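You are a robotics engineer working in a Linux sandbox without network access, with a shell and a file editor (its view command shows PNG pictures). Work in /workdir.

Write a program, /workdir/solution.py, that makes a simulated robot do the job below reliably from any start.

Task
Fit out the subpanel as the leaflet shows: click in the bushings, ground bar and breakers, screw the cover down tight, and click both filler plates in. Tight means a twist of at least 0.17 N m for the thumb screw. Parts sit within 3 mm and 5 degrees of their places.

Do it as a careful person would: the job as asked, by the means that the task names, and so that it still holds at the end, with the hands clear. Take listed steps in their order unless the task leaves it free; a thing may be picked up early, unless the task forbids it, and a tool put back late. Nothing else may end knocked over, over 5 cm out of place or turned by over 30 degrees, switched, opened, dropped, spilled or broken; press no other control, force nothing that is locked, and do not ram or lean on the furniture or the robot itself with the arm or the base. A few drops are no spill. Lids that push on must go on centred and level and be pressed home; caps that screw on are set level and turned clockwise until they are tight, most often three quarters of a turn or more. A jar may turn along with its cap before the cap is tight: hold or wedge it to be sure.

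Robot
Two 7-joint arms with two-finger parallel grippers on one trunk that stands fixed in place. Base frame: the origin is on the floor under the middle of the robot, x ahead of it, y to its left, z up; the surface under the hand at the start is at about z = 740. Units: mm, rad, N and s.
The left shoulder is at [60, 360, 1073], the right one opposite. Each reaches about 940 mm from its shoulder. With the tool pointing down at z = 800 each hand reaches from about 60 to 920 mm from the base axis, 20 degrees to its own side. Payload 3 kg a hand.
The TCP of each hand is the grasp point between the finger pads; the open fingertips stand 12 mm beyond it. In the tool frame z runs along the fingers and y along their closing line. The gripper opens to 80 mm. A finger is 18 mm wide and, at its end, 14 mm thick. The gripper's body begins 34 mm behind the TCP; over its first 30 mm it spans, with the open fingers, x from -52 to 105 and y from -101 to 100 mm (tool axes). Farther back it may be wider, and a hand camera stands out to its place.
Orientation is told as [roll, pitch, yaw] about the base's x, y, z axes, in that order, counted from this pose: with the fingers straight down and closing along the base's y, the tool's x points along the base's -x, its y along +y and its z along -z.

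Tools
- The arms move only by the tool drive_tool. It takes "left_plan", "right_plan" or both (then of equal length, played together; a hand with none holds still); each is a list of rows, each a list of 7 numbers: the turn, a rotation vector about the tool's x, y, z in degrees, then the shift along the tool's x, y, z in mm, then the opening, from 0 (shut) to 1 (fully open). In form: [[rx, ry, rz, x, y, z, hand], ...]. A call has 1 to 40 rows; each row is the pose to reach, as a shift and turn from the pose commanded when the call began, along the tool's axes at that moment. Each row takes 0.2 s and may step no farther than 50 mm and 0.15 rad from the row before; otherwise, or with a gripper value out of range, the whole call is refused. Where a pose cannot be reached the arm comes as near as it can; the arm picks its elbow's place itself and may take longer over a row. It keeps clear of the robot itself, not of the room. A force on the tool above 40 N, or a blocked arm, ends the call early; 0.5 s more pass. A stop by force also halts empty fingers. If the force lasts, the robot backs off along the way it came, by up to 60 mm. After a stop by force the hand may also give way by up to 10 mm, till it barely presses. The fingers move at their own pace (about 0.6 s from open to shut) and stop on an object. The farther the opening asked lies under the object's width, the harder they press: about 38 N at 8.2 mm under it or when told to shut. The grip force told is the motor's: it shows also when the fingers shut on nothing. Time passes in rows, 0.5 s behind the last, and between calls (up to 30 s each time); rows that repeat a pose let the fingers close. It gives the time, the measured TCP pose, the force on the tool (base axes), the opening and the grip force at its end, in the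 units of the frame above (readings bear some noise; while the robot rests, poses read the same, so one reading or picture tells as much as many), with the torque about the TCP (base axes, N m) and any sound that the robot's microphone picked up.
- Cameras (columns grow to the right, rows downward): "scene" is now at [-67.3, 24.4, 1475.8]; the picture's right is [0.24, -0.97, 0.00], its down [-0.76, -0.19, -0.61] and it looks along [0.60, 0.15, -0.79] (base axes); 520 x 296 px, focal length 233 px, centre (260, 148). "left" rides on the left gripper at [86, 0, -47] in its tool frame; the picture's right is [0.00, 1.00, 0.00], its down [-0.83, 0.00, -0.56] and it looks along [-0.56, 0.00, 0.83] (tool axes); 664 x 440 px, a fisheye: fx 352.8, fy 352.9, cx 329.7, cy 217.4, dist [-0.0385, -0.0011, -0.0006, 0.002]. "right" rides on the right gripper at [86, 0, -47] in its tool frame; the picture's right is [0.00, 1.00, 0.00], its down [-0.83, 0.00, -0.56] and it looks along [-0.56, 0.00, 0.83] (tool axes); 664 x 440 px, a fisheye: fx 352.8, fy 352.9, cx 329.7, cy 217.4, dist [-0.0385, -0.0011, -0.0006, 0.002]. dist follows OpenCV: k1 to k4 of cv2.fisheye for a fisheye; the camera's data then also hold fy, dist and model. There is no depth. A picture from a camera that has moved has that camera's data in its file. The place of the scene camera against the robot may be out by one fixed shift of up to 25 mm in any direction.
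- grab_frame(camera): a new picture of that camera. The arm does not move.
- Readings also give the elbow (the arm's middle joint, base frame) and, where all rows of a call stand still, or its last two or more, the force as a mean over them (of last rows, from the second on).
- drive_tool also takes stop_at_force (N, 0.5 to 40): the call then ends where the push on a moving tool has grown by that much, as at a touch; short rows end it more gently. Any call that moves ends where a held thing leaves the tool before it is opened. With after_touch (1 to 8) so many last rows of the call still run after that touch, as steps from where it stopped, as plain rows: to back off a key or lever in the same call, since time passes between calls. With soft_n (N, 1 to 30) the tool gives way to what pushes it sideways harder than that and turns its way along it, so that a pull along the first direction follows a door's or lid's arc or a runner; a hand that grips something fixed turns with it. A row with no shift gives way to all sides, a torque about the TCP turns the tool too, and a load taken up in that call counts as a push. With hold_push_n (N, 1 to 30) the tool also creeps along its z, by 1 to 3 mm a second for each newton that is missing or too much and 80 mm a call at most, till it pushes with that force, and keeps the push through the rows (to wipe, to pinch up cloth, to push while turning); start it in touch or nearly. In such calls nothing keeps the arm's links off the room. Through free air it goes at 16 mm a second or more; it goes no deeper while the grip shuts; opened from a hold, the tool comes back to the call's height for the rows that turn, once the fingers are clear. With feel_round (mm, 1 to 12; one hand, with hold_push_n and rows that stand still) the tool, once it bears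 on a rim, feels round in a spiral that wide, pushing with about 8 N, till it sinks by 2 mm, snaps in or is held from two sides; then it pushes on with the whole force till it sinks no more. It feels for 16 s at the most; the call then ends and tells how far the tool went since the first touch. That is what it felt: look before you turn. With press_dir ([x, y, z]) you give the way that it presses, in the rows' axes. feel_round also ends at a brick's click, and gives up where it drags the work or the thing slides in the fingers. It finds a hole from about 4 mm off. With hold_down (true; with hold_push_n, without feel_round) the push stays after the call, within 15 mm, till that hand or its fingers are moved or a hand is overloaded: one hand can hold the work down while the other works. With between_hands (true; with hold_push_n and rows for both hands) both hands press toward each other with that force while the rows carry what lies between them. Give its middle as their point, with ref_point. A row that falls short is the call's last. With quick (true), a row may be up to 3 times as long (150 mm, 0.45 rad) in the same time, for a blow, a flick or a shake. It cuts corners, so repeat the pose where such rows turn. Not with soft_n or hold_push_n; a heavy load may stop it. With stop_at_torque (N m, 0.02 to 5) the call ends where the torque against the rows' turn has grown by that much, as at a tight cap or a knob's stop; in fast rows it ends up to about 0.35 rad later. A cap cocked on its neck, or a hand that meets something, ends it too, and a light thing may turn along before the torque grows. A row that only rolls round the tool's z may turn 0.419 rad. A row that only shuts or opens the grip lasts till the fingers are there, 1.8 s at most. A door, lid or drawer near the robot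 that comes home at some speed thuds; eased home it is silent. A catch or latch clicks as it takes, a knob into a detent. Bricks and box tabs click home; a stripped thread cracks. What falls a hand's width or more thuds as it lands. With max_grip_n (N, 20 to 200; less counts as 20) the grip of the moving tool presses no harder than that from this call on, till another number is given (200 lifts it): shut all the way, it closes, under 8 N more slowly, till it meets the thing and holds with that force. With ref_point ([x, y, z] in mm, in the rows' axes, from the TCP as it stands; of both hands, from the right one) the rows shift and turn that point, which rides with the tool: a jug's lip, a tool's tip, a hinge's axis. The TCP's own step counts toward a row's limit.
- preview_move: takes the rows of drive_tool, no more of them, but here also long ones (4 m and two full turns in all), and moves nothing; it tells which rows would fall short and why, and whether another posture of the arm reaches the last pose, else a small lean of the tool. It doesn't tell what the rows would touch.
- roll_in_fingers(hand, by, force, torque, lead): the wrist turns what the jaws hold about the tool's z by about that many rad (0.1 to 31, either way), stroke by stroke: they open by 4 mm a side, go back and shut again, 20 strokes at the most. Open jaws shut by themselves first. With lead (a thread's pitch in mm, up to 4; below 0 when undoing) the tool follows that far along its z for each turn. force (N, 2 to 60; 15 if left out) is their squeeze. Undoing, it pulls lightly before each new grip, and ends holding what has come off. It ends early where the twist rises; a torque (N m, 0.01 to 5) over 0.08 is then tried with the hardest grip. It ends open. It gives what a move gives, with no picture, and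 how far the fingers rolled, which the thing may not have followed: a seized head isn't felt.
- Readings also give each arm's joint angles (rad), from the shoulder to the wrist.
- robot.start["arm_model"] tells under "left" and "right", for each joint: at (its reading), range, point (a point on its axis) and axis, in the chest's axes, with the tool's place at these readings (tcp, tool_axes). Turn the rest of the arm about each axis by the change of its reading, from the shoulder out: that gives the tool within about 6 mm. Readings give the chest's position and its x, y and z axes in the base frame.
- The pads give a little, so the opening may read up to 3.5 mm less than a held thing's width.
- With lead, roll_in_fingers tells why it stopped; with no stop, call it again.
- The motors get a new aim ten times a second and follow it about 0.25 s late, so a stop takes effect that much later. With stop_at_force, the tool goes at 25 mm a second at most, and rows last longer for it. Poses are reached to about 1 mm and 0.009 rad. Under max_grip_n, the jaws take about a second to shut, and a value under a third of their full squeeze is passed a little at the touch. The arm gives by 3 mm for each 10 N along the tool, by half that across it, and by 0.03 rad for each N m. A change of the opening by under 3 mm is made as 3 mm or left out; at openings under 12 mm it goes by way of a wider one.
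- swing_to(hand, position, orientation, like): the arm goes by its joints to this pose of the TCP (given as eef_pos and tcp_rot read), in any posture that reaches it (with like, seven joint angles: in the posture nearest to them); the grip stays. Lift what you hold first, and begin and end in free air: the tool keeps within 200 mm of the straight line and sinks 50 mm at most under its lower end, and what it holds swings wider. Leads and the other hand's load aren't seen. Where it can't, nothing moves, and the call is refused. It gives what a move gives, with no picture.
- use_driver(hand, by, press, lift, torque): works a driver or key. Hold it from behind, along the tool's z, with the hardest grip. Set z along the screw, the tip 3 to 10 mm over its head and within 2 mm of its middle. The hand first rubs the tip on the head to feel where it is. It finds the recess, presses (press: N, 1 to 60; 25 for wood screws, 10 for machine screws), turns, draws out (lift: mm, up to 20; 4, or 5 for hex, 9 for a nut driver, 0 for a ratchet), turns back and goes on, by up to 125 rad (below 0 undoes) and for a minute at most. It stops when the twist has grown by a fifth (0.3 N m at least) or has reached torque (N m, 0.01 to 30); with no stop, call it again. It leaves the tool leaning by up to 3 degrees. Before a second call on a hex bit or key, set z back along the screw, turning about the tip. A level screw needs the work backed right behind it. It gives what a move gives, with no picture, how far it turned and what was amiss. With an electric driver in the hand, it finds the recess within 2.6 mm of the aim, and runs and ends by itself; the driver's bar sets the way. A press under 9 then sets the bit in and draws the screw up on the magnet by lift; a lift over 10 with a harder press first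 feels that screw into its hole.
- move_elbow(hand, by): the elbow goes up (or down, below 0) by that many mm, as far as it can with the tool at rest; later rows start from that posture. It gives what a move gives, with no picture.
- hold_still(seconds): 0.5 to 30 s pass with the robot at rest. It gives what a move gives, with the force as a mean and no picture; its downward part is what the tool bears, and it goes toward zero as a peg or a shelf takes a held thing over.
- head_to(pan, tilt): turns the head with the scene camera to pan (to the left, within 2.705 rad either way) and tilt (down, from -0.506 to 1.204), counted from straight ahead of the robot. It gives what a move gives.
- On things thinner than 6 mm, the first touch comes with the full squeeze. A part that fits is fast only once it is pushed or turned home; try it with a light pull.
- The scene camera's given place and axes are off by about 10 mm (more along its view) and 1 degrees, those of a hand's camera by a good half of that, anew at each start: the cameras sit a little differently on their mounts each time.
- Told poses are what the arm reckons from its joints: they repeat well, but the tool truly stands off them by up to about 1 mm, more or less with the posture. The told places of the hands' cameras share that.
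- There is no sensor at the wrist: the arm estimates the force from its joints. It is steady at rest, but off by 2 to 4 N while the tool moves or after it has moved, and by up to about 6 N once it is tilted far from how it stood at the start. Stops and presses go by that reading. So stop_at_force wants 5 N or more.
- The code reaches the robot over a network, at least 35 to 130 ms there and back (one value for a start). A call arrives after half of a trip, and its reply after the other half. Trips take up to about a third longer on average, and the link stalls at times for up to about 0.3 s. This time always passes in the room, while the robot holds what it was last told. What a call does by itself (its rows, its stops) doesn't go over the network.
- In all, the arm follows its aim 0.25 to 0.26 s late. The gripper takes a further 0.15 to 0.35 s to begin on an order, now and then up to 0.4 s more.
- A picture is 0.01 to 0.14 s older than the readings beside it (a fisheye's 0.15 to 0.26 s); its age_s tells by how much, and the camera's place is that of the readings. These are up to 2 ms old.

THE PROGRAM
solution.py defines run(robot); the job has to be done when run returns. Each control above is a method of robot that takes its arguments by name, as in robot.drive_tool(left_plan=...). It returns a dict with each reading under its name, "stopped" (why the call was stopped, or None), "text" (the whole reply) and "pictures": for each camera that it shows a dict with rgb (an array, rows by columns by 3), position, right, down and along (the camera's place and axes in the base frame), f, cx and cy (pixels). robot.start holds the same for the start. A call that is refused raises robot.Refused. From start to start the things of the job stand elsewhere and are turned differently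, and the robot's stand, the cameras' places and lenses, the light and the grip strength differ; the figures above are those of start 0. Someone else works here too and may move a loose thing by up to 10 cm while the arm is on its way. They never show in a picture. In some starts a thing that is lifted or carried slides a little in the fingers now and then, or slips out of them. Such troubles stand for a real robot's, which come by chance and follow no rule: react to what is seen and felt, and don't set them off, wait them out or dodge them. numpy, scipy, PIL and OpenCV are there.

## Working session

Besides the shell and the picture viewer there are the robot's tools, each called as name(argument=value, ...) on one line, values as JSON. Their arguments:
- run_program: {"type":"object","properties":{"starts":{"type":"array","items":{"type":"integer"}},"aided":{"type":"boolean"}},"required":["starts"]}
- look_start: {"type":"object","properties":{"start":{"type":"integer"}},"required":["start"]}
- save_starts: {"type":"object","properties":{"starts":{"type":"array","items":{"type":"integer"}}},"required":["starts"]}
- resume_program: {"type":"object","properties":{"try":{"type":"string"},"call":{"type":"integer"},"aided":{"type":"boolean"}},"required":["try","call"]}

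Start 0 reads:
time: 0.0
left_eef_pos: [457.7, 352.3, 1004.5]
left_tcp_rot: [0.0, 0.0, 0.004]
left_wrist_force: [0.0, 0.0, 0.0]
left_wrist_torque: [0.0, 0.0, 0.0]
left_finger_gap: 80.0
left_grip_force: 0.1
left_joint angles: [0.028, -0.367, -0.009, 2.642, -0.003, 0.866, 0.026]
left_elbow: [24.1, 362.0, 1397.9]
right_eef_pos: [407.9, -44.5, 1088.7]
right_tcp_rot: [0.0, 0.0, 0.0]
right_wrist_force: [0.0, 0.0, 0.0]
right_wrist_torque: [0.0, 0.0, 0.0]
right_finger_gap: 80.0
right_grip_force: 0.1
right_joint angles: [0.565, -0.25, 0.161, 2.297, 0.044, 1.093, 0.7]
right_elbow: [54.1, -348.1, 1398.8]
chest position: [0.2, 0.0, 1073.1]
chest axes: [[1.0, 0.0, 0.0], [0.0, 1.0, 0.0], [0.0, 0.0, 1.0]]
head pan, tilt: [0.246, 0.909]
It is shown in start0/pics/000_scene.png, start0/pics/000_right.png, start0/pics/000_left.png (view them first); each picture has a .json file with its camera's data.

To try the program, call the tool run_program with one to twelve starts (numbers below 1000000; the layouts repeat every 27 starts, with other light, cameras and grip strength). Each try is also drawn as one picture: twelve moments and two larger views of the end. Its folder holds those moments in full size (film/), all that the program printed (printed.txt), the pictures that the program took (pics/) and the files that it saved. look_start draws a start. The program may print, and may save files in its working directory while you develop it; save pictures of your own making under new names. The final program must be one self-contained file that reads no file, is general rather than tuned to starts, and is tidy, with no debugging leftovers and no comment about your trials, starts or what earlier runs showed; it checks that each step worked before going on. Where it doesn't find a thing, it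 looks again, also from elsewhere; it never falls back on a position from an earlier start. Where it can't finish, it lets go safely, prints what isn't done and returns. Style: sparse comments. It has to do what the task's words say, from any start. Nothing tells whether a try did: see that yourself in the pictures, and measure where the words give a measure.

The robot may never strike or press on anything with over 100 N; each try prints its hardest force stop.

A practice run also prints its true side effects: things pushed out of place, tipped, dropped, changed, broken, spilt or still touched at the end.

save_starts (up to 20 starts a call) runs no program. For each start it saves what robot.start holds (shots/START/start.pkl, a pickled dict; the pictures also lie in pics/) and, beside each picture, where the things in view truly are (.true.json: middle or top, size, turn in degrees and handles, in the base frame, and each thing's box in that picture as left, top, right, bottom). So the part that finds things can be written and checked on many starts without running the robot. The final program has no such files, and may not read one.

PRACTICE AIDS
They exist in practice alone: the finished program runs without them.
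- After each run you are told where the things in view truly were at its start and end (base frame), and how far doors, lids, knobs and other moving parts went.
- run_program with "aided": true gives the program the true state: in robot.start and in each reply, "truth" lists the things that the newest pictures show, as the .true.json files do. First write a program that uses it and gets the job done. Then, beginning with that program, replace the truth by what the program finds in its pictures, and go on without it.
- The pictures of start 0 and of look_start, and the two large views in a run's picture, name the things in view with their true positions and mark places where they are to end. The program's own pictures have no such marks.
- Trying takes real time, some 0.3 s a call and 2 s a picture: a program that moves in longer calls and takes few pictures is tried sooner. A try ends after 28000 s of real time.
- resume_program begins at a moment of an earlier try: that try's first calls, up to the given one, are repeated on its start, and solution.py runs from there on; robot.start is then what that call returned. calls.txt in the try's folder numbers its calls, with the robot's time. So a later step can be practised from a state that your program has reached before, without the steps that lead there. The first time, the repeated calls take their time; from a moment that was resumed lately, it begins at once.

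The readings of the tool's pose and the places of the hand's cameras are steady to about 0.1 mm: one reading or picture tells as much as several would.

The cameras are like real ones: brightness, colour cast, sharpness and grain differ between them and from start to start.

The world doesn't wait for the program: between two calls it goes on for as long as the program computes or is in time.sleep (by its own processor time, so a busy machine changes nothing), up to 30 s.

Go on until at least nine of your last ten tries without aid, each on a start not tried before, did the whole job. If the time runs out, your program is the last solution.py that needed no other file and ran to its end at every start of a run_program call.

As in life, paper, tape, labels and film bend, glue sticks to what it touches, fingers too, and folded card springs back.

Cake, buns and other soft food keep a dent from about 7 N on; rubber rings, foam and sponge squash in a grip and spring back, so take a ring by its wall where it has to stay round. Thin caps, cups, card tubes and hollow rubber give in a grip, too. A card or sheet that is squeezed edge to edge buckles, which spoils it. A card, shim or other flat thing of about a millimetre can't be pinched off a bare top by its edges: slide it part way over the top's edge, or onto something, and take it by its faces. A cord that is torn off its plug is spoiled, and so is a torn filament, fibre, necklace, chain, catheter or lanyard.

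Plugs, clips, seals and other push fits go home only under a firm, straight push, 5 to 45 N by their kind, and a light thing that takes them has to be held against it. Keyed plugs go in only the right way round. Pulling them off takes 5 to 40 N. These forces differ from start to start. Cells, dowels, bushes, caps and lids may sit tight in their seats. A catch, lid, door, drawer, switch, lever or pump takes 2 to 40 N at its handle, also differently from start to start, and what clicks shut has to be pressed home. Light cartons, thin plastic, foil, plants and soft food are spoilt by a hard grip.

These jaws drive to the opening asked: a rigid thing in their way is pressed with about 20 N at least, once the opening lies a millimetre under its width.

```bash
cd /workdir; ls -laR . | head -50; for f in start0/pics/*.json; do echo $f; cat $f; echo; done; nproc; free -g; python3 -c "import cv2, scipy, numpy; print(cv2.__version__, scipy.__version__, numpy.__version__)"; pip list 2>/dev/null
```

```text
.:
total 16
drwxr-xr-x  4 agent agent 4096 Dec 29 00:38 .
drwxr-xr-x 22 root  root  4096 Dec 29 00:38 ..
drwxr-xr-x  2 agent agent 4096 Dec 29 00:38 pics
drwxr-xr-x  3 agent agent 4096 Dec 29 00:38 start0

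./pics:
total 8
drwxr-xr-x 2 agent agent 4096 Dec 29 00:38 .
drwxr-xr-x 4 agent agent 4096 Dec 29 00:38 ..

./start0:
total 12
drwxr-xr-x 3 agent agent 4096 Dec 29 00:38 .
drwxr-xr-x 4 agent agent 4096 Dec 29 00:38 ..
drwxr-xr-x 2 agent agent 4096 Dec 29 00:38 pics

./start0/pics:
total 1008
drwxr-xr-x 2 agent agent   4096 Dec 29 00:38 .
drwxr-xr-x 3 agent agent   4096 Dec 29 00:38 ..
-rw-r--r-- 1 agent agent    271 Jan  1  1970 000_left.json
-rw-r--r-- 1 agent agent 356593 Jan  1  1970 000_left.png
-rw-r--r-- 1 agent agent    264 Jan  1  1970 000_right.json
-rw-r--r-- 1 agent agent 386763 Jan  1  1970 000_right.png
-rw-r--r-- 1 agent agent    192 Jan  1  1970 000_scene.json
-rw-r--r-- 1 agent agent 258818 Jan  1  1970 000_scene.png
start0/pics/000_left.json
{"position": [371.4, 351.8, 1051.7], "right": [-0.0031, 1.0, -0.0001], "down": [0.8272, 0.0027, 0.5619], "along": [0.5619, 0.0016, -0.8272], "f": 352.8, "cx": 329.7, "cy": 217.4, "fy": 352.9, "dist": [-0.0385, -0.0011, -0.0006, 0.002], "model": "fisheye", "age_s": 0.226}
start0/pics/000_right.json
{"position": [323.4, -44.4, 1136.4], "right": [-0.0003, 1.0, 0.0005], "down": [0.8272, 0.0, 0.562], "along": [0.562, 0.0005, -0.8272], "f": 352.8, "cx": 329.7, "cy": 217.4, "fy": 352.9, "dist": [-0.0385, -0.0011, -0.0006, 0.002], "model": "fisheye", "age_s": 0.17}
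start0/pics/000_scene.json
{"position": [-67.3, 24.4, 1475.8], "right": [0.244, -0.9698, 0.0], "down": [-0.7647, -0.1924, -0.6149], "along": [0.5963, 0.15, -0.7886], "f": 232.7, "cx": 260.0, "cy": 148.0, "age_s": 0.036}
2
               total        used        free      shared  buff/cache   available
Mem:               3           0           3           0           0           3
Swap:              0           0           0
4.12.0 1.16.1 2.3.5
```

View /workdir/start0/pics/000_scene.png

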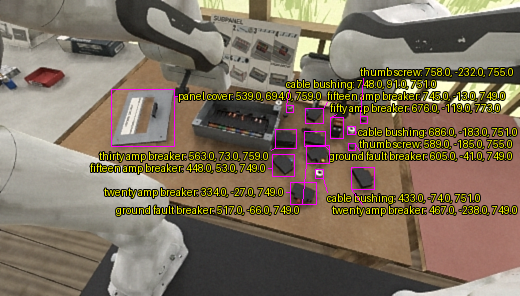

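View /workdir/start0/pics/000_right.png

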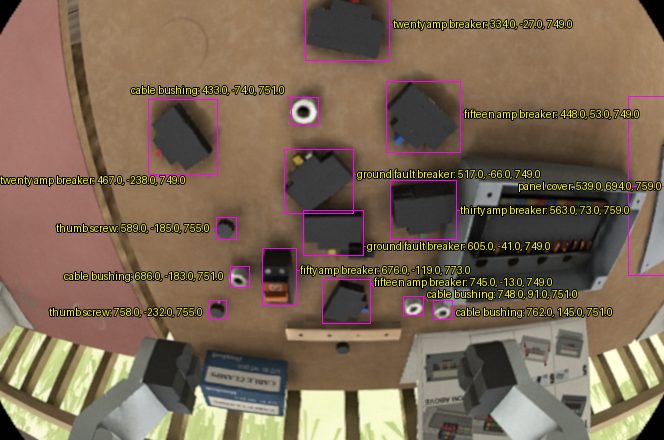

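View /workdir/start0/pics/000_left.png

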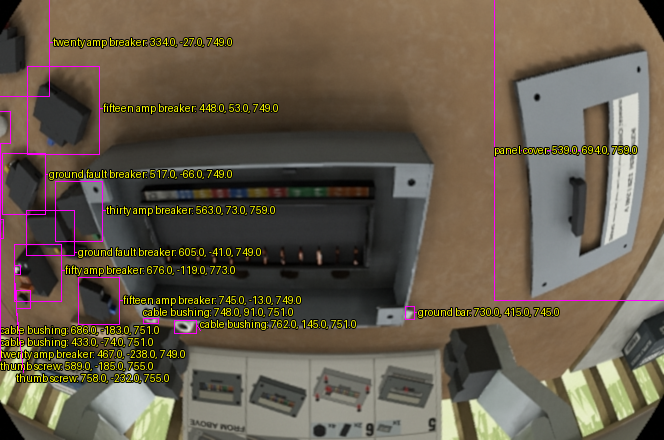

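save_starts(starts=[0,1,2,3,4,5,6,7,8,9,10,11,12,13])

```text
shots/0: start.pkl, pics/000_scene.true.json, pics/000_right.true.json, pics/000_left.true.json
shots/1: start.pkl, pics/000_scene.true.json, pics/000_right.true.json, pics/000_left.true.json
shots/2: start.pkl, pics/000_scene.true.json, pics/000_right.true.json, pics/000_left.true.json
shots/3: start.pkl, pics/000_scene.true.json, pics/000_right.true.json, pics/000_left.true.json
shots/4: start.pkl, pics/000_scene.true.json, pics/000_right.true.json, pics/000_left.true.json
shots/5: start.pkl, pics/000_scene.true.json, pics/000_right.true.json, pics/000_left.true.json
shots/6: start.pkl, pics/000_scene.true.json, pics/000_right.true.json, pics/000_left.true.json
shots/7: start.pkl, pics/000_scene.true.json, pics/000_right.true.json, pics/000_left.true.json
shots/8: start.pkl, pics/000_scene.true.json, pics/000_right.true.json, pics/000_left.true.json
shots/9: start.pkl, pics/000_scene.true.json, pics/000_right.true.json, pics/000_left.true.json
shots/10: start.pkl, pics/000_scene.true.json, pics/000_right.true.json, pics/000_left.true.json
shots/11: start.pkl, pics/000_scene.true.json, pics/000_right.true.json, pics/000_left.true.json
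shots/12: start.pkl, pics/000_scene.true.json, pics/000_right.true.json, pics/000_left.true.json
shots/13: start.pkl, pics/000_scene.true.json, pics/000_right.true.json, pics/000_left.true.json
```

look_start(start=1)

```text
time: 0.0
left_eef_pos: [406.8, 56.7, 1080.4]
left_tcp_rot: [0.0, 0.0, 0.002]
left_wrist_force: [0.0, 0.0, 0.0]
left_wrist_torque: [0.0, 0.0, 0.0]
left_finger_gap: 80.1
left_grip_force: 0.0
left_joint angles: [0.555, -0.269, 0.154, 2.339, 0.047, 1.07, 0.682]
left_elbow: [49.2, 352.0, 1399.0]
right_eef_pos: [511.3, -469.4, 1100.3]
right_tcp_rot: [0.0, -0.002, 0.002]
right_wrist_force: [0.0, 0.0, 0.0]
right_wrist_torque: [0.0, 0.0, 0.0]
right_finger_gap: 80.1
right_grip_force: 0.1
right_joint angles: [-0.23, -0.272, -0.007, 2.293, -0.002, 1.121, -0.237]
right_elbow: [54.1, -359.1, 1400.0]
chest position: [-0.2, -0.0, 1073.0]
chest axes: [[1.0, 0.0, 0.0], [0.0, 1.0, 0.0], [0.0, 0.0, 1.0]]
head pan, tilt: [-0.03, 0.871]
pictures: runs/002_start1/pics/000_scene.png, runs/002_start1/pics/000_right.png, runs/002_start1/pics/000_left.png
```

```bash
cd /workdir; ls shots/0 shots/0/pics; cat shots/0/pics/000_scene.true.json; echo; cat shots/0/pics/000_left.true.json; python3 -c "
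import pickle
s=pickle.load(open('shots/0/start.pkl','rb'))
for k,v in s.items():
    if k=='pictures':
        for c,p in v.items(): print(c,{a:(b if a!='rgb' else b.shape) for a,b in p.items()})
    else: print(k,':',v)
"
```

```text
shots/0:
pics
start.pkl

shots/0/pics:
000_left.json
000_left.png
000_left.true.json
000_right.json
000_right.png
000_right.true.json
000_scene.json
000_scene.png
000_scene.true.json
{"time_s": 0.0, "things": [{"name": "panel cover", "centre": [539.0, 694.0, 759.0], "size": [328.0, 208.0, 38.0], "yaw": 22.0, "tilt": 0, "foot_top_z": [740.0, 778.0], "box": [111, 89, 174, 146]}, {"name": "cable bushing", "centre": [748.0, 91.0, 751.0], "size": [28.0, 28.0, 23.0], "yaw": 8.0, "tilt": 0, "foot_top_z": [740.0, 763.0], "box": [286, 105, 293, 112]}, {"name": "cable bushing", "centre": [762.0, 145.0, 751.0], "size": [28.0, 28.0, 23.0], "yaw": 167.0, "tilt": 0, "foot_top_z": [740.0, 763.0]}, {"name": "cable bushing", "centre": [686.0, -183.0, 751.0], "size": [28.0, 28.0, 23.0], "yaw": 13.0, "tilt": 0, "foot_top_z": [740.0, 763.0], "box": [347, 126, 355, 134]}, {"name": "cable bushing", "centre": [433.0, -74.0, 751.0], "size": [28.0, 28.0, 23.0], "yaw": 151.0, "tilt": 0, "foot_top_z": [740.0, 763.0], "box": [315, 169, 323, 178]}, {"name": "ground bar", "centre": [730.0, 415.0, 745.0], "size": [110.0, 10.0, 16.0], "yaw": -106.0, "tilt": 90, "foot_top_z": [740.0, 750.0]}, {"name": "fifty amp breaker", "centre": [676.0, -119.0, 773.0], "size": [37.0, 76.0, 66.0], "yaw": -89.0, "tilt": 0, "foot_top_z": [740.0, 806.0], "box": [330, 117, 343, 138]}, {"name": "thirty amp breaker", "centre": [563.0, 73.0, 759.0], "size": [37.0, 76.0, 66.0], "yaw": 25.0, "tilt": 90, "foot_top_z": [740.0, 777.0], "box": [275, 129, 296, 148]}, {"name": "twenty amp breaker", "centre":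 [334.0, -27.0, 749.0], "size": [18.0, 76.0, 66.0], "yaw": -174.0, "tilt": 90, "foot_top_z": [740.0, 758.0], "box": [290, 182, 316, 204]}, {"name": "ground fault breaker", "centre": [605.0, -41.0, 749.0], "size": [18.0, 76.0, 66.0], "yaw": 18.0, "tilt": 90, "foot_top_z": [740.0, 758.0], "box": [304, 131, 325, 146]}, {"name": "fifteen amp breaker", "centre": [745.0, -13.0, 749.0], "size": [18.0, 76.0, 66.0], "yaw": 87.0, "tilt": 90, "foot_top_z": [740.0, 758.0], "box": [305, 108, 323, 123]}, {"name": "twenty amp breaker", "centre": [467.0, -238.0, 749.0], "size": [18.0, 76.0, 66.0], "yaw": -43.0, "tilt": 90, "foot_top_z": [740.0, 758.0], "box": [351, 167, 374, 189]}, {"name": "ground fault breaker", "centre": [517.0, -66.0, 749.0], "size": [18.0, 76.0, 66.0], "yaw": -123.0, "tilt": 90, "foot_top_z": [740.0, 758.0], "box": [306, 145, 329, 163]}, {"name": "fifteen amp breaker", "centre": [448.0, 53.0, 749.0], "size": [18.0, 76.0, 66.0], "yaw": -20.0, "tilt": 90, "foot_top_z": [740.0, 758.0], "box": [272, 154, 294, 176]}, {"name": "thumb screw", "centre": [589.0, -185.0, 755.0], "size": [25.0, 25.0, 30.0], "yaw": -5.0, "tilt": 0, "foot_top_z": [740.0, 770.0], "box": [348, 143, 355, 150]}, {"name": "thumb screw", "centre": [758.0, -232.0, 755.0], "size": [25.0, 25.0, 30.0], "yaw": -165.0, "tilt": 0, "foot_top_z": [740.0, 770.0], "box": [360, 116, 367, 123]}]}
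{"time_s": 0.0, "things": [{"name": "panel cover", "centre": [539.0, 694.0, 759.0], "size": [328.0, 208.0, 38.0], "yaw": 22.0, "tilt": 0, "foot_top_z": [740.0, 778.0], "box": [494, -3, 668, 300]}, {"name": "cable bushing", "centre": [748.0, 91.0, 751.0], "size": [28.0, 28.0, 23.0], "yaw": 8.0, "tilt": 0, "foot_top_z": [740.0, 763.0], "box": [143, 318, 158, 323]}, {"name": "cable bushing", "centre": [762.0, 145.0, 751.0], "size": [28.0, 28.0, 23.0], "yaw": 167.0, "tilt": 0, "foot_top_z": [740.0, 763.0], "box": [174, 320, 196, 333]}, {"name": "cable bushing", "centre": [686.0, -183.0, 751.0], "size": [28.0, 28.0, 23.0], "yaw": 13.0, "tilt": 0, "foot_top_z": [740.0, 763.0], "box": [14, 265, 20, 274]}, {"name": "cable bushing", "centre": [433.0, -74.0, 751.0], "size": [28.0, 28.0, 23.0], "yaw": 151.0, "tilt": 0, "foot_top_z": [740.0, 763.0], "box": [-15, 111, 10, 143]}, {"name": "ground bar", "centre": [730.0, 415.0, 745.0], "size": [110.0, 10.0, 16.0], "yaw": -106.0, "tilt": 90, "foot_top_z": [740.0, 750.0], "box": [405, 306, 414, 319]}, {"name": "fifty amp breaker", "centre": [676.0, -119.0, 773.0], "size": [37.0, 76.0, 66.0], "yaw": -89.0, "tilt": 0, "foot_top_z": [740.0, 806.0], "box": [14, 244, 61, 301]}, {"name": "thirty amp breaker", "centre": [563.0, 73.0, 759.0], "size": [37.0, 76.0, 66.0], "yaw": 25.0, "tilt": 90, "foot_top_z": [740.0, 777.0], "box": [55, 181, 102, 241]}, {"name": "twenty amp breaker", "centre": [334.0, -27.0, 749.0], "size": [18.0, 76.0, 66.0], "yaw": -174.0, "tilt": 90, "foot_top_z": [740.0, 758.0], "box": [-31, -6, 49, 96]}, {"name": "ground fault breaker", "centre": [605.0, -41.0, 749.0], "size": [18.0, 76.0, 66.0], "yaw": 18.0, "tilt": 90, "foot_top_z": [740.0, 758.0], "box": [26, 210, 74, 255]}, {"name": "fifteen amp breaker", "centre": [745.0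, -13.0, 749.0], "size": [18.0, 76.0, 66.0], "yaw": 87.0, "tilt": 90, "foot_top_z": [740.0, 758.0], "box": [78, 277, 119, 324]}, {"name": "twenty amp breaker", "centre": [467.0, -238.0, 749.0], "size": [18.0, 76.0, 66.0], "yaw": -43.0, "tilt": 90, "foot_top_z": [740.0, 758.0], "box": [-51, 121, -16, 186]}, {"name": "ground fault breaker", "centre": [517.0, -66.0, 749.0], "size": [18.0, 76.0, 66.0], "yaw": -123.0, "tilt": 90, "foot_top_z": [740.0, 758.0], "box": [2, 153, 45, 214]}, {"name": "fifteen amp breaker", "centre": [448.0, 53.0, 749.0], "size": [18.0, 76.0, 66.0], "yaw": -20.0, "tilt": 90, "foot_top_z": [740.0, 758.0], "box": [27, 66, 99, 154]}, {"name": "thumb screw", "centre": [589.0, -185.0, 755.0], "size": [25.0, 25.0, 30.0], "yaw": -5.0, "tilt": 0, "foot_top_z": [740.0, 770.0], "box": [-12, 219, 3, 238]}, {"name": "thumb screw", "centre": [758.0, -232.0, 755.0], "size": [25.0, 25.0, 30.0], "yaw": -165.0, "tilt": 0, "foot_top_z": [740.0, 770.0], "box": [16, 290, 30, 308]}]}stopped : None
text : time: 0.0
left_eef_pos: [457.7, 352.3, 1004.5]
left_tcp_rot: [0.0, 0.0, 0.004]
left_wrist_force: [0.0, 0.0, 0.0]
left_wrist_torque: [0.0, 0.0, 0.0]
left_finger_gap: 80.0
left_grip_force: 0.1
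left_joint angles: [0.028, -0.367, -0.009, 2.642, -0.003, 0.866, 0.026]
left_elbow: [24.1, 362.0, 1397.9]
right_eef_pos: [407.9, -44.5, 1088.7]
right_tcp_rot: [0.0, 0.0, 0.0]
right_wrist_force: [0.0, 0.0, 0.0]
right_wrist_torque: [0.0, 0.0, 0.0]
right_finger_gap: 80.0
right_grip_force: 0.1
right_joint angles: [0.565, -0.25, 0.161, 2.297, 0.044, 1.093, 0.7]
right_elbow: [54.1, -348.1, 1398.8]
chest position: [0.2, 0.0, 1073.1]
chest axes: [[1.0, 0.0, 0.0], [0.0, 1.0, 0.0], [0.0, 0.0, 1.0]]
head pan, tilt: [0.246, 0.909]
time : 0.0
left_eef_pos : [457.7, 352.3, 1004.5]
left_tcp_rot : [0.0, 0.0, 0.004]
left_wrist_force : [0.0, 0.0, 0.0]
left_wrist_torque : [0.0, 0.0, 0.0]
left_finger_gap : 80.0
left_grip_force : 0.1
left_joint angles : [0.028, -0.367, -0.009, 2.642, -0.003, 0.866, 0.026]
left_elbow : [24.1, 362.0, 1397.9]
right_eef_pos : [407.9, -44.5, 1088.7]
right_tcp_rot : [0.0, 0.0, 0.0]
right_wrist_force : [0.0, 0.0, 0.0]
right_wrist_torque : [0.0, 0.0, 0.0]
right_finger_gap : 80.0
right_grip_force : 0.1
right_joint angles : [0.565, -0.25, 0.161, 2.297, 0.044, 1.093, 0.7]
right_elbow : [54.1, -348.1, 1398.8]
chest position : [0.2, 0.0, 1073.1]
chest axes : [[1.0, 0.0, 0.0], [0.0, 1.0, 0.0], [0.0, 0.0, 1.0]]
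head pan, tilt : [0.246, 0.909]
scene {'position': array([ -67.3,   24.4, 1475.8]), 'right': array([ 0.244 , -0.9698,  0.    ]), 'down': array([-0.7647, -0.1924, -0.6149]), 'along': array([ 0.5963,  0.15  , -0.7886]), 'f': 232.7, 'cx': 260.0, 'cy': 148.0, 'age_s': 0.036, 'rgb': (296, 520, 3)}
right {'position': array([ 323.4,  -44.4, 1136.4]), 'right': array([-3.e-04,  1.e+00,  5.e-04]), 'down': array([0.8272, 0.    , 0.562 ]), 'along': array([ 5.620e-01,  5.000e-04, -8.272e-01]), 'f': 352.8, 'cx': 329.7, 'cy': 217.4, 'fy': 352.9, 'dist': array([-0.0385, -0.0011, -0.0006,  0.002 ]), 'model': 'fisheye', 'age_s': 0.17, 'rgb': (440, 664, 3)}
left {'position': array([ 371.4,  351.8, 1051.7]), 'right': array([-3.1e-03,  1.0e+00, -1.0e-04]), 'down': array([0.8272, 0.0027, 0.5619]), 'along': array([ 0.5619,  0.0016, -0.8272]), 'f': 352.8, 'cx': 329.7, 'cy': 217.4, 'fy': 352.9, 'dist': array([-0.0385, -0.0011, -0.0006,  0.002 ]), 'model': 'fisheye', 'age_s': 0.226, 'rgb': (440, 664, 3)}
arm_model : {'left': {'at': [0.0288, -0.36669, -0.00925, 2.64243, -0.00349, 0.86568, 0.02548], 'range': [[-2.86234, 2.86234], [-1.72788, 1.72788], [-2.86234, 2.86234], [0.10472, 3.03687], [-2.86234, 2.86234], [-0.57596, 3.12414], [-3.64774, 2.07694]], 'point': [[60.0, 360.0, 0.0], [60.0, 360.0, 0.0], [-53.2, 363.3, 295.0], [23.8, 361.8, 324.6], [369.6, 354.2, 138.6], [369.6, 354.2, 138.6], [457.6, 352.2, 31.6]], 'axis': [[0.0, 0.0, -1.0], [0.0288, 0.9996, 0.0], [0.3584, -0.0103, -0.9335], [0.0202, 0.9998, -0.0033], [-0.7615, 0.0175, 0.6479], [0.0225, 0.9997, -0.0006], [-0.0002, 0.0006, 1.0]], 'slides': [False, False, False, False, False, False, False], 'tcp': [457.6, 352.1, -68.4], 'tool_axes': [[-1.0, -0.0029, -0.0002], [-0.0029, 1.0, -0.0006], [0.0002, -0.0006, -1.0]]}, 'right': {'at': [0.56636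, -0.24976, 0.15987, 2.29633, 0.04451, 1.09258, 0.70075], 'range': [[-2.86234, 2.86234], [-1.72788, 1.72788], [-2.86234, 2.86234], [0.10472, 3.03687], [-2.86234, 2.86234], [-0.57596, 3.12414], [-3.64774, 2.07694]], 'point': [[60.0, -360.0, 0.0], [60.0, -360.0, 0.0], [-5.9, -401.9, 306.2], [53.6, -348.5, 326.3], [340.8, -101.4, 222.7], [340.8, -101.4, 222.7], [408.0, -44.6, 115.7]], 'axis': [[0.0, 0.0, 1.0], [-0.5366, 0.8439, 0.0], [-0.2086, -0.1326, 0.969], [-0.6599, 0.7504, -0.0394], [0.6785, 0.5725, -0.4603], [-0.6449, 0.7643, 0.0001], [-0.0002, 0.0, -1.0]], 'slides': [False, False, False, False, False, False, False], 'tcp': [408.0, -44.6, 15.7], 'tool_axes': [[-1.0, -0.0001, 0.0002], [-0.0001, 1.0, 0.0], [-0.0002, 0.0, -1.0]]}}
```

View /workdir/runs/002_start1/pics/000_scene.png

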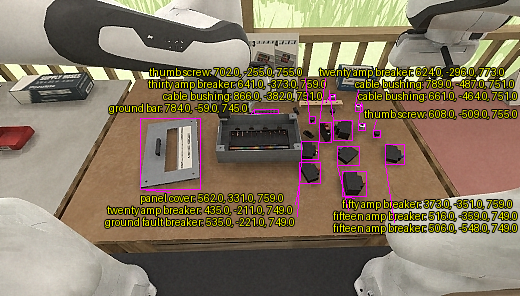

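save_starts(starts=[14,15,16,17,18,19,20,21,22,23,24,25,26])

```text
shots/14: start.pkl, pics/000_scene.true.json, pics/000_right.true.json, pics/000_left.true.json
shots/15: start.pkl, pics/000_scene.true.json, pics/000_right.true.json, pics/000_left.true.json
shots/16: start.pkl, pics/000_scene.true.json, pics/000_right.true.json, pics/000_left.true.json
shots/17: start.pkl, pics/000_scene.true.json, pics/000_right.true.json, pics/000_left.true.json
shots/18: start.pkl, pics/000_scene.true.json, pics/000_right.true.json, pics/000_left.true.json
shots/19: start.pkl, pics/000_scene.true.json, pics/000_right.true.json, pics/000_left.true.json
shots/20: start.pkl, pics/000_scene.true.json, pics/000_right.true.json, pics/000_left.true.json
shots/21: start.pkl, pics/000_scene.true.json, pics/000_right.true.json, pics/000_left.true.json
shots/22: start.pkl, pics/000_scene.true.json, pics/000_right.true.json, pics/000_left.true.json
shots/23: start.pkl, pics/000_scene.true.json, pics/000_right.true.json, pics/000_left.true.json
shots/24: start.pkl, pics/000_scene.true.json, pics/000_right.true.json, pics/000_left.true.json
shots/25: start.pkl, pics/000_scene.true.json, pics/000_right.true.json, pics/000_left.true.json
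shots/26: start.pkl, pics/000_scene.true.json, pics/000_right.true.json, pics/000_left.true.json
```

```bash
cd /workdir; mkdir -p v; cat > mont.py <<'E'
import pickle,numpy as np,cv2,sys
ims=[]
for s in range(0,12):
    d=pickle.load(open(f'shots/{s}/start.pkl','rb'))
    im=d['pictures']['scene']['rgb'][:,:,::-1].copy()
    cv2.putText(im,str(s),(5,20),0,0.7,(0,0,255),2)
    ims.append(im)
cv2.imwrite('v/m.png',np.vstack([np.hstack(ims[i:i+3]) for i in range(0,12,3)]))
E
python3 mont.py
```

```text
(no output)
```

View /workdir/v/m.png

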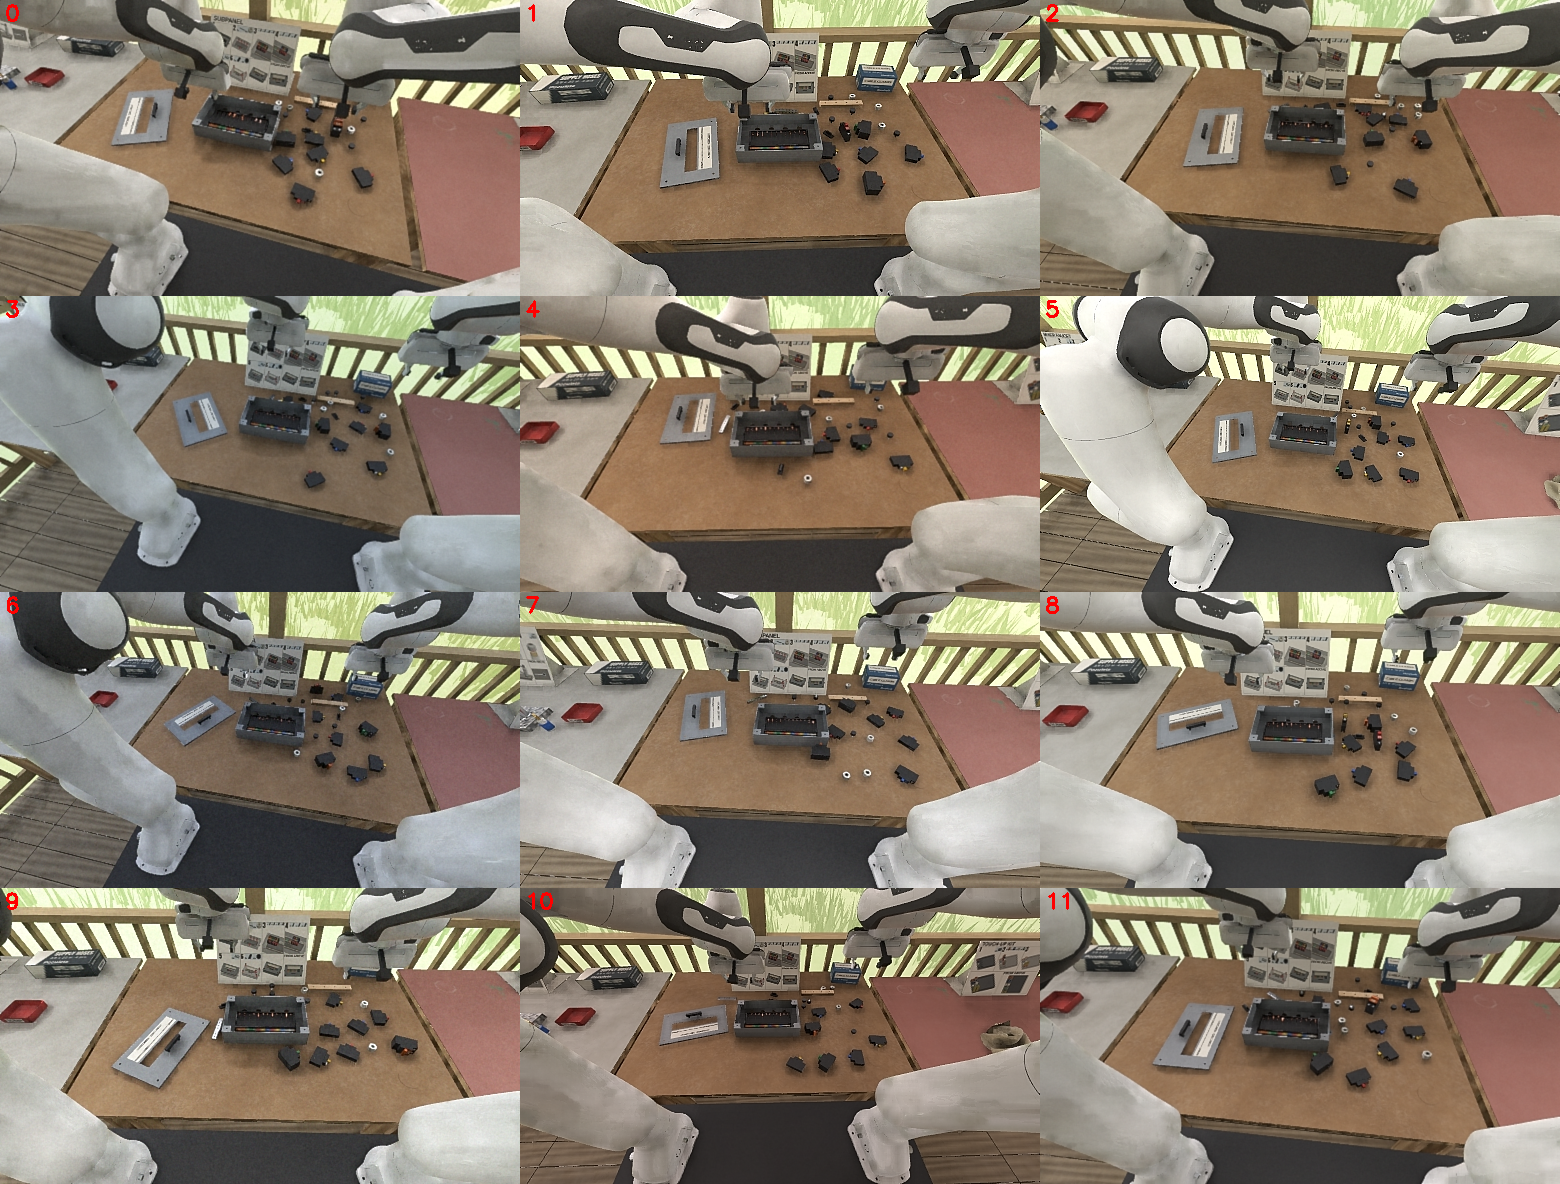

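```bash
cd /workdir; cat > tr.py <<'E'
import json,sys,glob
def things(s):
    out={}
    for c in ['scene','left','right']:
        for t in json.load(open(f'shots/{s}/pics/000_{c}.true.json'))['things']:
            out[(t['name'],tuple(t['centre']))]=t
    return sorted(out.values(),key=lambda t:t['name'])
if __name__=='__main__':
  for s in sys.argv[1:]:
    print('--',s)
    for t in things(s):
        print(t['name'],t['centre'],t['size'],t['yaw'],t['tilt'],t['foot_top_z'],{k:v for k,v in t.items() if k not in('name','centre','size','yaw','tilt','foot_top_z','box')} or '')
E
python3 tr.py 0 1 4; python3 - <<'E'
from tr import *
import collections
C=collections.Counter()
for s in range(27):
    T=things(s)
    c=collections.Counter(t['name'] for t in T)
    print(s,' '.join(f"{k.split()[0]+k.split()[1][0]}:{v}" for k,v in c.items()))
    for t in T: C[(t['name'],tuple(t['size']),t['tilt'],t['foot_top_z'][1]-t['foot_top_z'][0])]+=1
for k in sorted(C): print(k,C[k])
E
```

```text
-- 0
cable bushing [748.0, 91.0, 751.0] [28.0, 28.0, 23.0] 8.0 0 [740.0, 763.0] 
cable bushing [762.0, 145.0, 751.0] [28.0, 28.0, 23.0] 167.0 0 [740.0, 763.0] 
cable bushing [686.0, -183.0, 751.0] [28.0, 28.0, 23.0] 13.0 0 [740.0, 763.0] 
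cable bushing [433.0, -74.0, 751.0] [28.0, 28.0, 23.0] 151.0 0 [740.0, 763.0] 
fifteen amp breaker [745.0, -13.0, 749.0] [18.0, 76.0, 66.0] 87.0 90 [740.0, 758.0] 
fifteen amp breaker [448.0, 53.0, 749.0] [18.0, 76.0, 66.0] -20.0 90 [740.0, 758.0] 
fifty amp breaker [676.0, -119.0, 773.0] [37.0, 76.0, 66.0] -89.0 0 [740.0, 806.0] 
ground bar [730.0, 415.0, 745.0] [110.0, 10.0, 16.0] -106.0 90 [740.0, 750.0] 
ground fault breaker [605.0, -41.0, 749.0] [18.0, 76.0, 66.0] 18.0 90 [740.0, 758.0] 
ground fault breaker [517.0, -66.0, 749.0] [18.0, 76.0, 66.0] -123.0 90 [740.0, 758.0] 
panel cover [539.0, 694.0, 759.0] [328.0, 208.0, 38.0] 22.0 0 [740.0, 778.0] 
thirty amp breaker [563.0, 73.0, 759.0] [37.0, 76.0, 66.0] 25.0 90 [740.0, 777.0] 
thumb screw [589.0, -185.0, 755.0] [25.0, 25.0, 30.0] -5.0 0 [740.0, 770.0] 
thumb screw [758.0, -232.0, 755.0] [25.0, 25.0, 30.0] -165.0 0 [740.0, 770.0] 
twenty amp breaker [334.0, -27.0, 749.0] [18.0, 76.0, 66.0] -174.0 90 [740.0, 758.0] 
twenty amp breaker [467.0, -238.0, 749.0] [18.0, 76.0, 66.0] -43.0 90 [740.0, 758.0] 
-- 1
cable bushing [661.0, -464.0, 751.0] [28.0, 28.0, 23.0] -99.0 0 [740.0, 763.0] 
cable bushing [736.0, -123.0, 751.0] [28.0, 28.0, 23.0] 106.0 0 [740.0, 763.0] 
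cable bushing [866.0, -382.0, 751.0] [28.0, 28.0, 23.0] -173.0 0 [740.0, 763.0] 
cable bushing [789.0, -487.0, 751.0] [28.0, 28.0, 23.0] 92.0 0 [740.0, 763.0] 
fifteen amp breaker [516.0, -359.0, 749.0] [18.0, 76.0, 66.0] 58.0 90 [740.0, 758.0] 
fifteen amp breaker [506.0, -548.0, 749.0] [18.0, 76.0, 66.0] -92.0 90 [740.0, 758.0] 
fifty amp breaker [373.0, -351.0, 759.0] [37.0, 76.0, 66.0] -78.0 90 [740.0, 777.0] 
ground bar [784.0, -59.0, 745.0] [110.0, 10.0, 16.0] -96.0 90 [740.0, 750.0] 
ground fault breaker [715.0, 22.0, 773.0] [18.0, 76.0, 66.0] -158.0 0 [740.0, 806.0] 
ground fault breaker [535.0, -221.0, 749.0] [18.0, 76.0, 66.0] -79.0 90 [740.0, 758.0] 
panel cover [562.0, 331.0, 759.0] [328.0, 208.0, 38.0] -170.0 0 [740.0, 778.0] 
thirty amp breaker [641.0, -373.0, 759.0] [37.0, 76.0, 66.0] 87.0 90 [740.0, 777.0] 
thumb screw [608.0, -509.0, 755.0] [25.0, 25.0, 30.0] 2.0 0 [740.0, 770.0] 
thumb screw [702.0, -255.0, 755.0] [25.0, 25.0, 30.0] 139.0 0 [740.0, 770.0] 
twenty amp breaker [435.0, -211.0, 749.0] [18.0, 76.0, 66.0] -54.0 90 [740.0, 758.0] 
twenty amp breaker [624.0, -296.0, 773.0] [18.0, 76.0, 66.0] -79.0 0 [740.0, 806.0] 
-- 4
cable bushing [739.0, 77.0, 751.0] [28.0, 28.0, 23.0] -175.0 0 [740.0, 763.0] 
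cable bushing [373.0, -101.0, 751.0] [28.0, 28.0, 23.0] -113.0 0 [740.0, 763.0] 
cable bushing [763.0, -483.0, 751.0] [28.0, 28.0, 23.0] 154.0 0 [740.0, 763.0] 
cable bushing [688.0, -227.0, 751.0] [28.0, 28.0, 23.0] 141.0 0 [740.0, 763.0] 
fifteen amp breaker [534.0, -178.0, 749.0] [18.0, 76.0, 66.0] 23.0 90 [740.0, 758.0] 
fifteen amp breaker [868.0, -236.0, 749.0] [18.0, 76.0, 66.0] -26.0 90 [740.0, 758.0] 
fifty amp breaker [758.0, -9.0, 759.0] [37.0, 76.0, 66.0] -20.0 90 [740.0, 777.0] 
ground bar [677.0, 246.0, 745.0] [110.0, 10.0, 16.0] -11.0 90 [740.0, 750.0] 
ground fault breaker [751.0, -127.0, 749.0] [18.0, 76.0, 66.0] 156.0 90 [740.0, 758.0] 
ground fault breaker [442.0, -474.0, 749.0] [18.0, 76.0, 66.0] -161.0 90 [740.0, 758.0] 
panel cover [736.0, 412.0, 759.0] [328.0, 208.0, 38.0] -175.0 0 [740.0, 778.0] 
thirty amp breaker [540.0, -336.0, 759.0] [37.0, 76.0, 66.0] -162.0 90 [740.0, 777.0] 
thumb screw [789.0, 126.0, 755.0] [25.0, 25.0, 30.0] 86.0 0 [740.0, 770.0] 
thumb screw [638.0, -306.0, 755.0] [25.0, 25.0, 30.0] -61.0 0 [740.0, 770.0] 
twenty amp breaker [658.0, -398.0, 749.0] [18.0, 76.0, 66.0] -173.0 90 [740.0, 758.0] 
twenty amp breaker [600.0, -220.0, 749.0] [18.0, 76.0, 66.0] 114.0 90 [740.0, 758.0] 
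0 cableb:4 fifteena:2 fiftya:1 groundb:1 groundf:2 panelc:1 thirtya:1 thumbs:2 twentya:2
1 cableb:4 fifteena:2 fiftya:1 groundb:1 groundf:2 panelc:1 thirtya:1 thumbs:2 twentya:2
2 cableb:4 fifteena:2 fiftya:1 groundb:1 groundf:2 panelc:1 thirtya:1 thumbs:2 twentya:2
3 cableb:4 fifteena:2 fiftya:1 groundb:1 groundf:2 panelc:1 thirtya:1 thumbs:2 twentya:2
4 cableb:4 fifteena:2 fiftya:1 groundb:1 groundf:2 panelc:1 thirtya:1 thumbs:2 twentya:2
5 cableb:4 fifteena:2 fiftya:1 groundb:1 groundf:2 panelc:1 thirtya:1 thumbs:2 twentya:2
6 cableb:4 fifteena:2 fiftya:1 groundb:1 groundf:2 panelc:1 thirtya:1 thumbs:2 twentya:2
7 cableb:4 fifteena:2 fiftya:1 groundb:1 groundf:2 panelc:1 thirtya:1 thumbs:2 twentya:2
8 cableb:4 fifteena:2 fiftya:1 groundb:1 groundf:2 panelc:1 thirtya:1 thumbs:2 twentya:2
9 cableb:4 fifteena:2 fiftya:1 groundb:1 groundf:2 panelc:1 thirtya:1 thumbs:2 twentya:2
10 cableb:3 fifteena:2 fiftya:1 groundb:1 groundf:2 panelc:1 thirtya:1 thumbs:3 twentya:2
11 cableb:4 fifteena:2 fiftya:1 groundb:1 groundf:2 panelc:1 thirtya:1 thumbs:2 twentya:2
12 cableb:4 fifteena:2 fiftya:1 groundf:2 panelc:1 thirtya:1 thumbs:3 twentya:2
13 cableb:4 fifteena:2 fiftya:1 groundb:1 groundf:2 panelc:1 thirtya:1 thumbs:2 twentya:2
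14 cableb:4 fifteena:2 fiftya:1 groundb:1 groundf:2 panelc:1 thirtya:1 thumbs:2 twentya:2
15 cableb:4 fifteena:2 fiftya:1 groundb:1 groundf:2 panelc:1 thirtya:1 thumbs:2 twentya:2
16 cableb:4 fifteena:2 fiftya:1 groundf:2 panelc:1 thirtya:1 thumbs:3 twentya:2
17 cableb:4 fifteena:2 fiftya:1 groundb:1 groundf:2 panelc:1 thirtya:1 thumbs:2 twentya:2
18 cableb:4 fifteena:2 fiftya:1 groundb:1 groundf:2 panelc:1 thirtya:1 thumbs:2 twentya:2
19 cableb:4 fifteena:2 fiftya:1 groundb:1 groundf:2 panelc:1 thirtya:1 thumbs:2 twentya:2
20 cableb:4 fifteena:2 fiftya:1 groundb:1 groundf:2 panelc:1 thirtya:1 thumbs:2 twentya:2
21 cableb:4 fifteena:2 fiftya:1 groundb:1 groundf:2 panelc:1 thirtya:1 thumbs:2 twentya:2
22 cableb:4 fifteena:2 fiftya:1 groundb:1 groundf:2 panelc:1 thirtya:1 thumbs:2 twentya:2
23 cableb:4 fifteena:2 fiftya:1 groundb:1 groundf:2 panelc:1 thirtya:1 thumbs:2 twentya:2
24 cableb:3 fifteena:2 fiftya:1 groundb:1 groundf:2 panelc:1 thirtya:1 thumbs:3 twentya:2
25 cableb:4 fifteena:2 fiftya:1 groundb:1 groundf:2 panelc:1 thirtya:1 thumbs:2 twentya:2
26 cableb:4 fifteena:2 fiftya:1 groundb:1 groundf:2 panelc:1 thirtya:1 thumbs:2 twentya:2
('cable bushing', (28.0, 28.0, 23.0), 0, 23.0) 106
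('fifteen amp breaker', (18.0, 76.0, 66.0), 0, 66.0) 1
('fifteen amp breaker', (18.0, 76.0, 66.0), 90, 18.0) 53
('fifty amp breaker', (37.0, 76.0, 66.0), 0, 66.0) 4
('fifty amp breaker', (37.0, 76.0, 66.0), 89, 40.0) 1
('fifty amp breaker', (37.0, 76.0, 66.0), 90, 37.0) 22
('ground bar', (110.0, 10.0, 16.0), 0, 16.0) 2
('ground bar', (110.0, 10.0, 16.0), 90, 10.0) 23
('ground fault breaker', (18.0, 76.0, 66.0), 0, 66.0) 5
('ground fault breaker', (18.0, 76.0, 66.0), 90, 18.0) 48
('ground fault breaker', (18.0, 76.0, 66.0), 92, 22.0) 1
('panel cover', (328.0, 208.0, 38.0), 0, 38.0) 27
('thirty amp breaker', (37.0, 76.0, 66.0), 0, 66.0) 2
('thirty amp breaker', (37.0, 76.0, 66.0), 90, 37.0) 25
('thumb screw', (25.0, 25.0, 30.0), 0, 30.0) 50
('thumb screw', (25.0, 25.0, 30.0), 4, 32.0) 1
('thumb screw', (25.0, 25.0, 30.0), 90, 29.0) 1
('thumb screw', (25.0, 25.0, 30.0), 90, 35.0) 1
('thumb screw', (25.0, 25.0, 30.0), 180, 30.0) 5
('twenty amp breaker', (18.0, 76.0, 66.0), 0, 66.0) 3
('twenty amp breaker', (18.0, 76.0, 66.0), 90, 18.0) 50
('twenty amp breaker', (18.0, 76.0, 66.0), 90, 21.0) 1
```

```bash
cd /workdir; cat > solution.py <<'E'
import numpy as np, time, pickle
from scipy.spatial.transform import Rotation as Rot
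R0=np.diag([-1.,1,-1])
def rot(rpy): return Rot.from_euler('xyz',rpy).as_matrix()@R0
def run(robot):
    st=robot.start
    print([m for m in dir(robot) if not m.startswith('_')])
    cmd={h:(np.array(st[h+'_eef_pos']),rot(st[h+'_tcp_rot'])) for h in('left','right')}
    def go(h,p,rpy,g=1.0):
        p=np.array(p,float);R=rot(rpy)
        p0,Ra=cmd[h]
        rv=Rot.from_matrix(Ra.T@R).as_rotvec(); d=Ra.T@(p-p0)
        n=int(max(np.linalg.norm(d)/40,np.linalg.norm(rv)/0.13))+1
        rows=[[*np.degrees(rv*k/n),*(d*k/n),g] for k in range(1,n+1)]
        t=time.time()
        r=robot.drive_tool(**{h+'_plan':rows})
        print(time.time()-t, list(r['pictures'].keys()), r['text'])
        cmd[h]=(p,R)
        return r
    def pic(c):
        t=time.time()
        r=robot.grab_frame(camera=c)
        print(time.time()-t, list(r.keys()), r['text'])
    for t in st.get('truth',[]): print(t)
    go('left',[700,352,1000],[0,-0.5,0.1]); pic('left')
    go('left',[740,400,960],[0,-0.6,0.1]); pic('left')
    go('left',[740,280,960],[0,-0.6,0.1]); pic('left')
    go('left',[740,400,880],[0,-0.6,0.1]); pic('left')
    go('left',[740,280,880],[0,-0.6,0.1]); pic('left')
    go('left',[640,300,1000],[0,0.3,0.1]); pic('left')
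    go('left',[600,300,920],[0,0.,0.1]); pic('left')
E
```

```text
(no output)
```

run_program(starts=[0], aided=true)

```text
start 0: the program ran to its end; ended at 11 s after 14 calls; force stops 0; side effects: none; picture: runs/004_start0/film.png
truly, at the start (base frame, mm): panel cover middle [539.0, 694.0, 759.0], turned 22.0 degrees; cable bushing middle [748.0, 91.0, 751.0], turned 8.0 degrees; cable bushing middle [762.0, 145.0, 751.0], turned 167.0 degrees; cable bushing middle [686.0, -183.0, 751.0], turned 13.0 degrees; cable bushing middle [433.0, -74.0, 751.0], turned 151.0 degrees; ground bar middle [730.0, 415.0, 745.0], turned -106.0 degrees; fifty amp breaker middle [676.0, -119.0, 773.0], turned -89.0 degrees; thirty amp breaker middle [563.0, 73.0, 759.0], turned 25.0 degrees; twenty amp breaker middle [334.0, -27.0, 749.0], turned -174.0 degrees; ground fault breaker middle [605.0, -41.0, 749.0], turned 18.0 degrees; fifteen amp breaker middle [745.0, -13.0, 749.0], turned 87.0 degrees; twenty amp breaker middle [467.0, -238.0, 749.0], turned -43.0 degrees; ground fault breaker middle [517.0, -66.0, 749.0], turned -123.0 degrees; fifteen amp breaker middle [448.0, 53.0, 749.0], turned -20.0 degrees; thumb screw middle [589.0, -185.0, 755.0], turned -5.0 degrees; thumb screw middle [758.0, -232.0, 755.0], turned -165.0 degrees
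truly, at the end (base frame, mm): panel cover middle [539.0, 694.0, 759.0], turned 22.0 degrees; cable bushing middle [748.0, 91.0, 751.0], turned 8.0 degrees; cable bushing middle [762.0, 145.0, 751.0], turned 167.0 degrees; cable bushing middle [686.0, -183.0, 751.0], turned 13.0 degrees; cable bushing middle [433.0, -74.0, 751.0], turned 151.0 degrees; fifty amp breaker middle [676.0, -119.0, 773.0], turned -89.0 degrees; thirty amp breaker middle [563.0, 73.0, 759.0], turned 25.0 degrees; twenty amp breaker middle [334.0, -27.0, 749.0], turned -174.0 degrees; ground fault breaker middle [605.0, -41.0, 749.0], turned 18.0 degrees; fifteen amp breaker middle [745.0, -13.0, 749.0], turned 87.0 degrees; twenty amp breaker middle [467.0, -238.0, 749.0], turned -43.0 degrees; ground fault breaker middle [517.0, -66.0, 749.0], turned -123.0 degrees; fifteen amp breaker middle [448.0, 53.0, 749.0], turned -20.0 degrees; thumb screw middle [589.0, -185.0, 755.0], turned -5.0 degrees; thumb screw middle [758.0, -232.0, 755.0], turned -165.0 degrees; thumb screw middle [852.0, -21.0, 755.0], turned -169.0 degrees
rip_force: 0.1
left_joint angles: [0.417, 0.579, -0.323, 2.066, -0.155, -0.059, 0.454]
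left_elbow: [288.9, 287.0, 1295.1]
right_eef_pos: [407.9, -44.4, 1088.8]
right_tcp_rot: [0.0, 0.0, 0.0]
right_wrist_force: [-2.0, 1.0, 0.6]
right_wrist_torque: [-0.09, -0.19, 0.05]
right_finger_gap: 80.0
right_grip_force: 0.1
right_joint angles: [0.565, -0.25, 0.161, 2.297, 0.044, 1.093, 0.702]
right_elbow: [54.0, -348.0, 1399.1]
left joints allow a turn about the tool's z of: [4.887, -2.793]
chest position: [0.3, 0.2, 1073.1]
chest axes: [[1.0, 0.0, -0.0001], [0.0, 1.0, -0.0002], [0.0001, 0.0002, 1.0]]
head pan, tilt: [0.246, 0.909]
0.8838729858398438 ['stopped', 'text', 'taken', 'truth', 'pictures'] taken
0.7437105178833008 [] time: 9.4
left_eef_pos: [640.2, 299.9, 1000.6]
left_tcp_rot: [0.0, 0.3, 0.1]
left_wrist_force: [1.1, 1.6, 0.9]
left_wrist_torque: [0.09, 0.03, -0.06]
left_finger_gap: 80.0
left_grip_force: 0.0
left_joint angles: [0.12, 0.346, -0.04, 1.744, 0.068, 1.349, 0.155]
left_elbow: [243.0, 341.1, 1342.9]
right_eef_pos: [408.1, -44.3, 1088.7]
right_tcp_rot: [0.0, 0.0, 0.0]
right_wrist_force: [-1.2, 1.9, -0.1]
right_wrist_torque: [-0.17, -0.03, 0.12]
right_finger_gap: 80.0
right_grip_force: 0.2
right_joint angles: [0.565, -0.25, 0.161, 2.297, 0.044, 1.093, 0.702]
right_elbow: [54.0, -348.0, 1399.1]
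left joints allow a turn about the tool's z of: [4.363, -1.92]
chest position: [0.4, 0.0, 1073.1]
chest axes: [[1.0, 0.0, -0.0003], [0.0, 1.0, 0.0], [0.0003, 0.0, 1.0]]
head pan, tilt: [0.246, 0.909]
1.1778202056884766 ['stopped', 'text', 'taken', 'truth', 'pictures'] taken
0.49492406845092773 [] time: 10.7
left_eef_pos: [599.7, 299.7, 920.6]
left_tcp_rot: [-0.005, 0.005, 0.101]
left_wrist_force: [-0.5, 0.4, -0.1]
left_wrist_torque: [0.0, 0.28, -0.01]
left_finger_gap: 80.0
left_grip_force: 0.0
left_joint angles: [0.152, 0.201, -0.04, 2.234, 0.021, 0.71, 0.197]
left_elbow: [202.9, 342.0, 1365.9]
right_eef_pos: [407.9, -44.3, 1088.7]
right_tcp_rot: [0.0, 0.0, 0.0]
right_wrist_force: [-1.6, 1.1, -0.3]
right_wrist_torque: [-0.16, -0.02, 0.07]
right_finger_gap: 80.0
right_grip_force: 0.1
right_joint angles: [0.565, -0.25, 0.161, 2.295, 0.045, 1.093, 0.702]
right_elbow: [54.0, -348.0, 1399.1]
left joints allow a turn about the tool's z of: [4.014, -1.92]
chest position: [0.3, 0.0, 1073.1]
chest axes: [[1.0, 0.0001, -0.0001], [-0.0001, 1.0, 0.0], [0.0001, 0.0, 1.0]]
head pan, tilt: [0.246, 0.909]
0.8242204189300537 ['stopped', 'text', 'taken', 'truth', 'pictures'] taken
```

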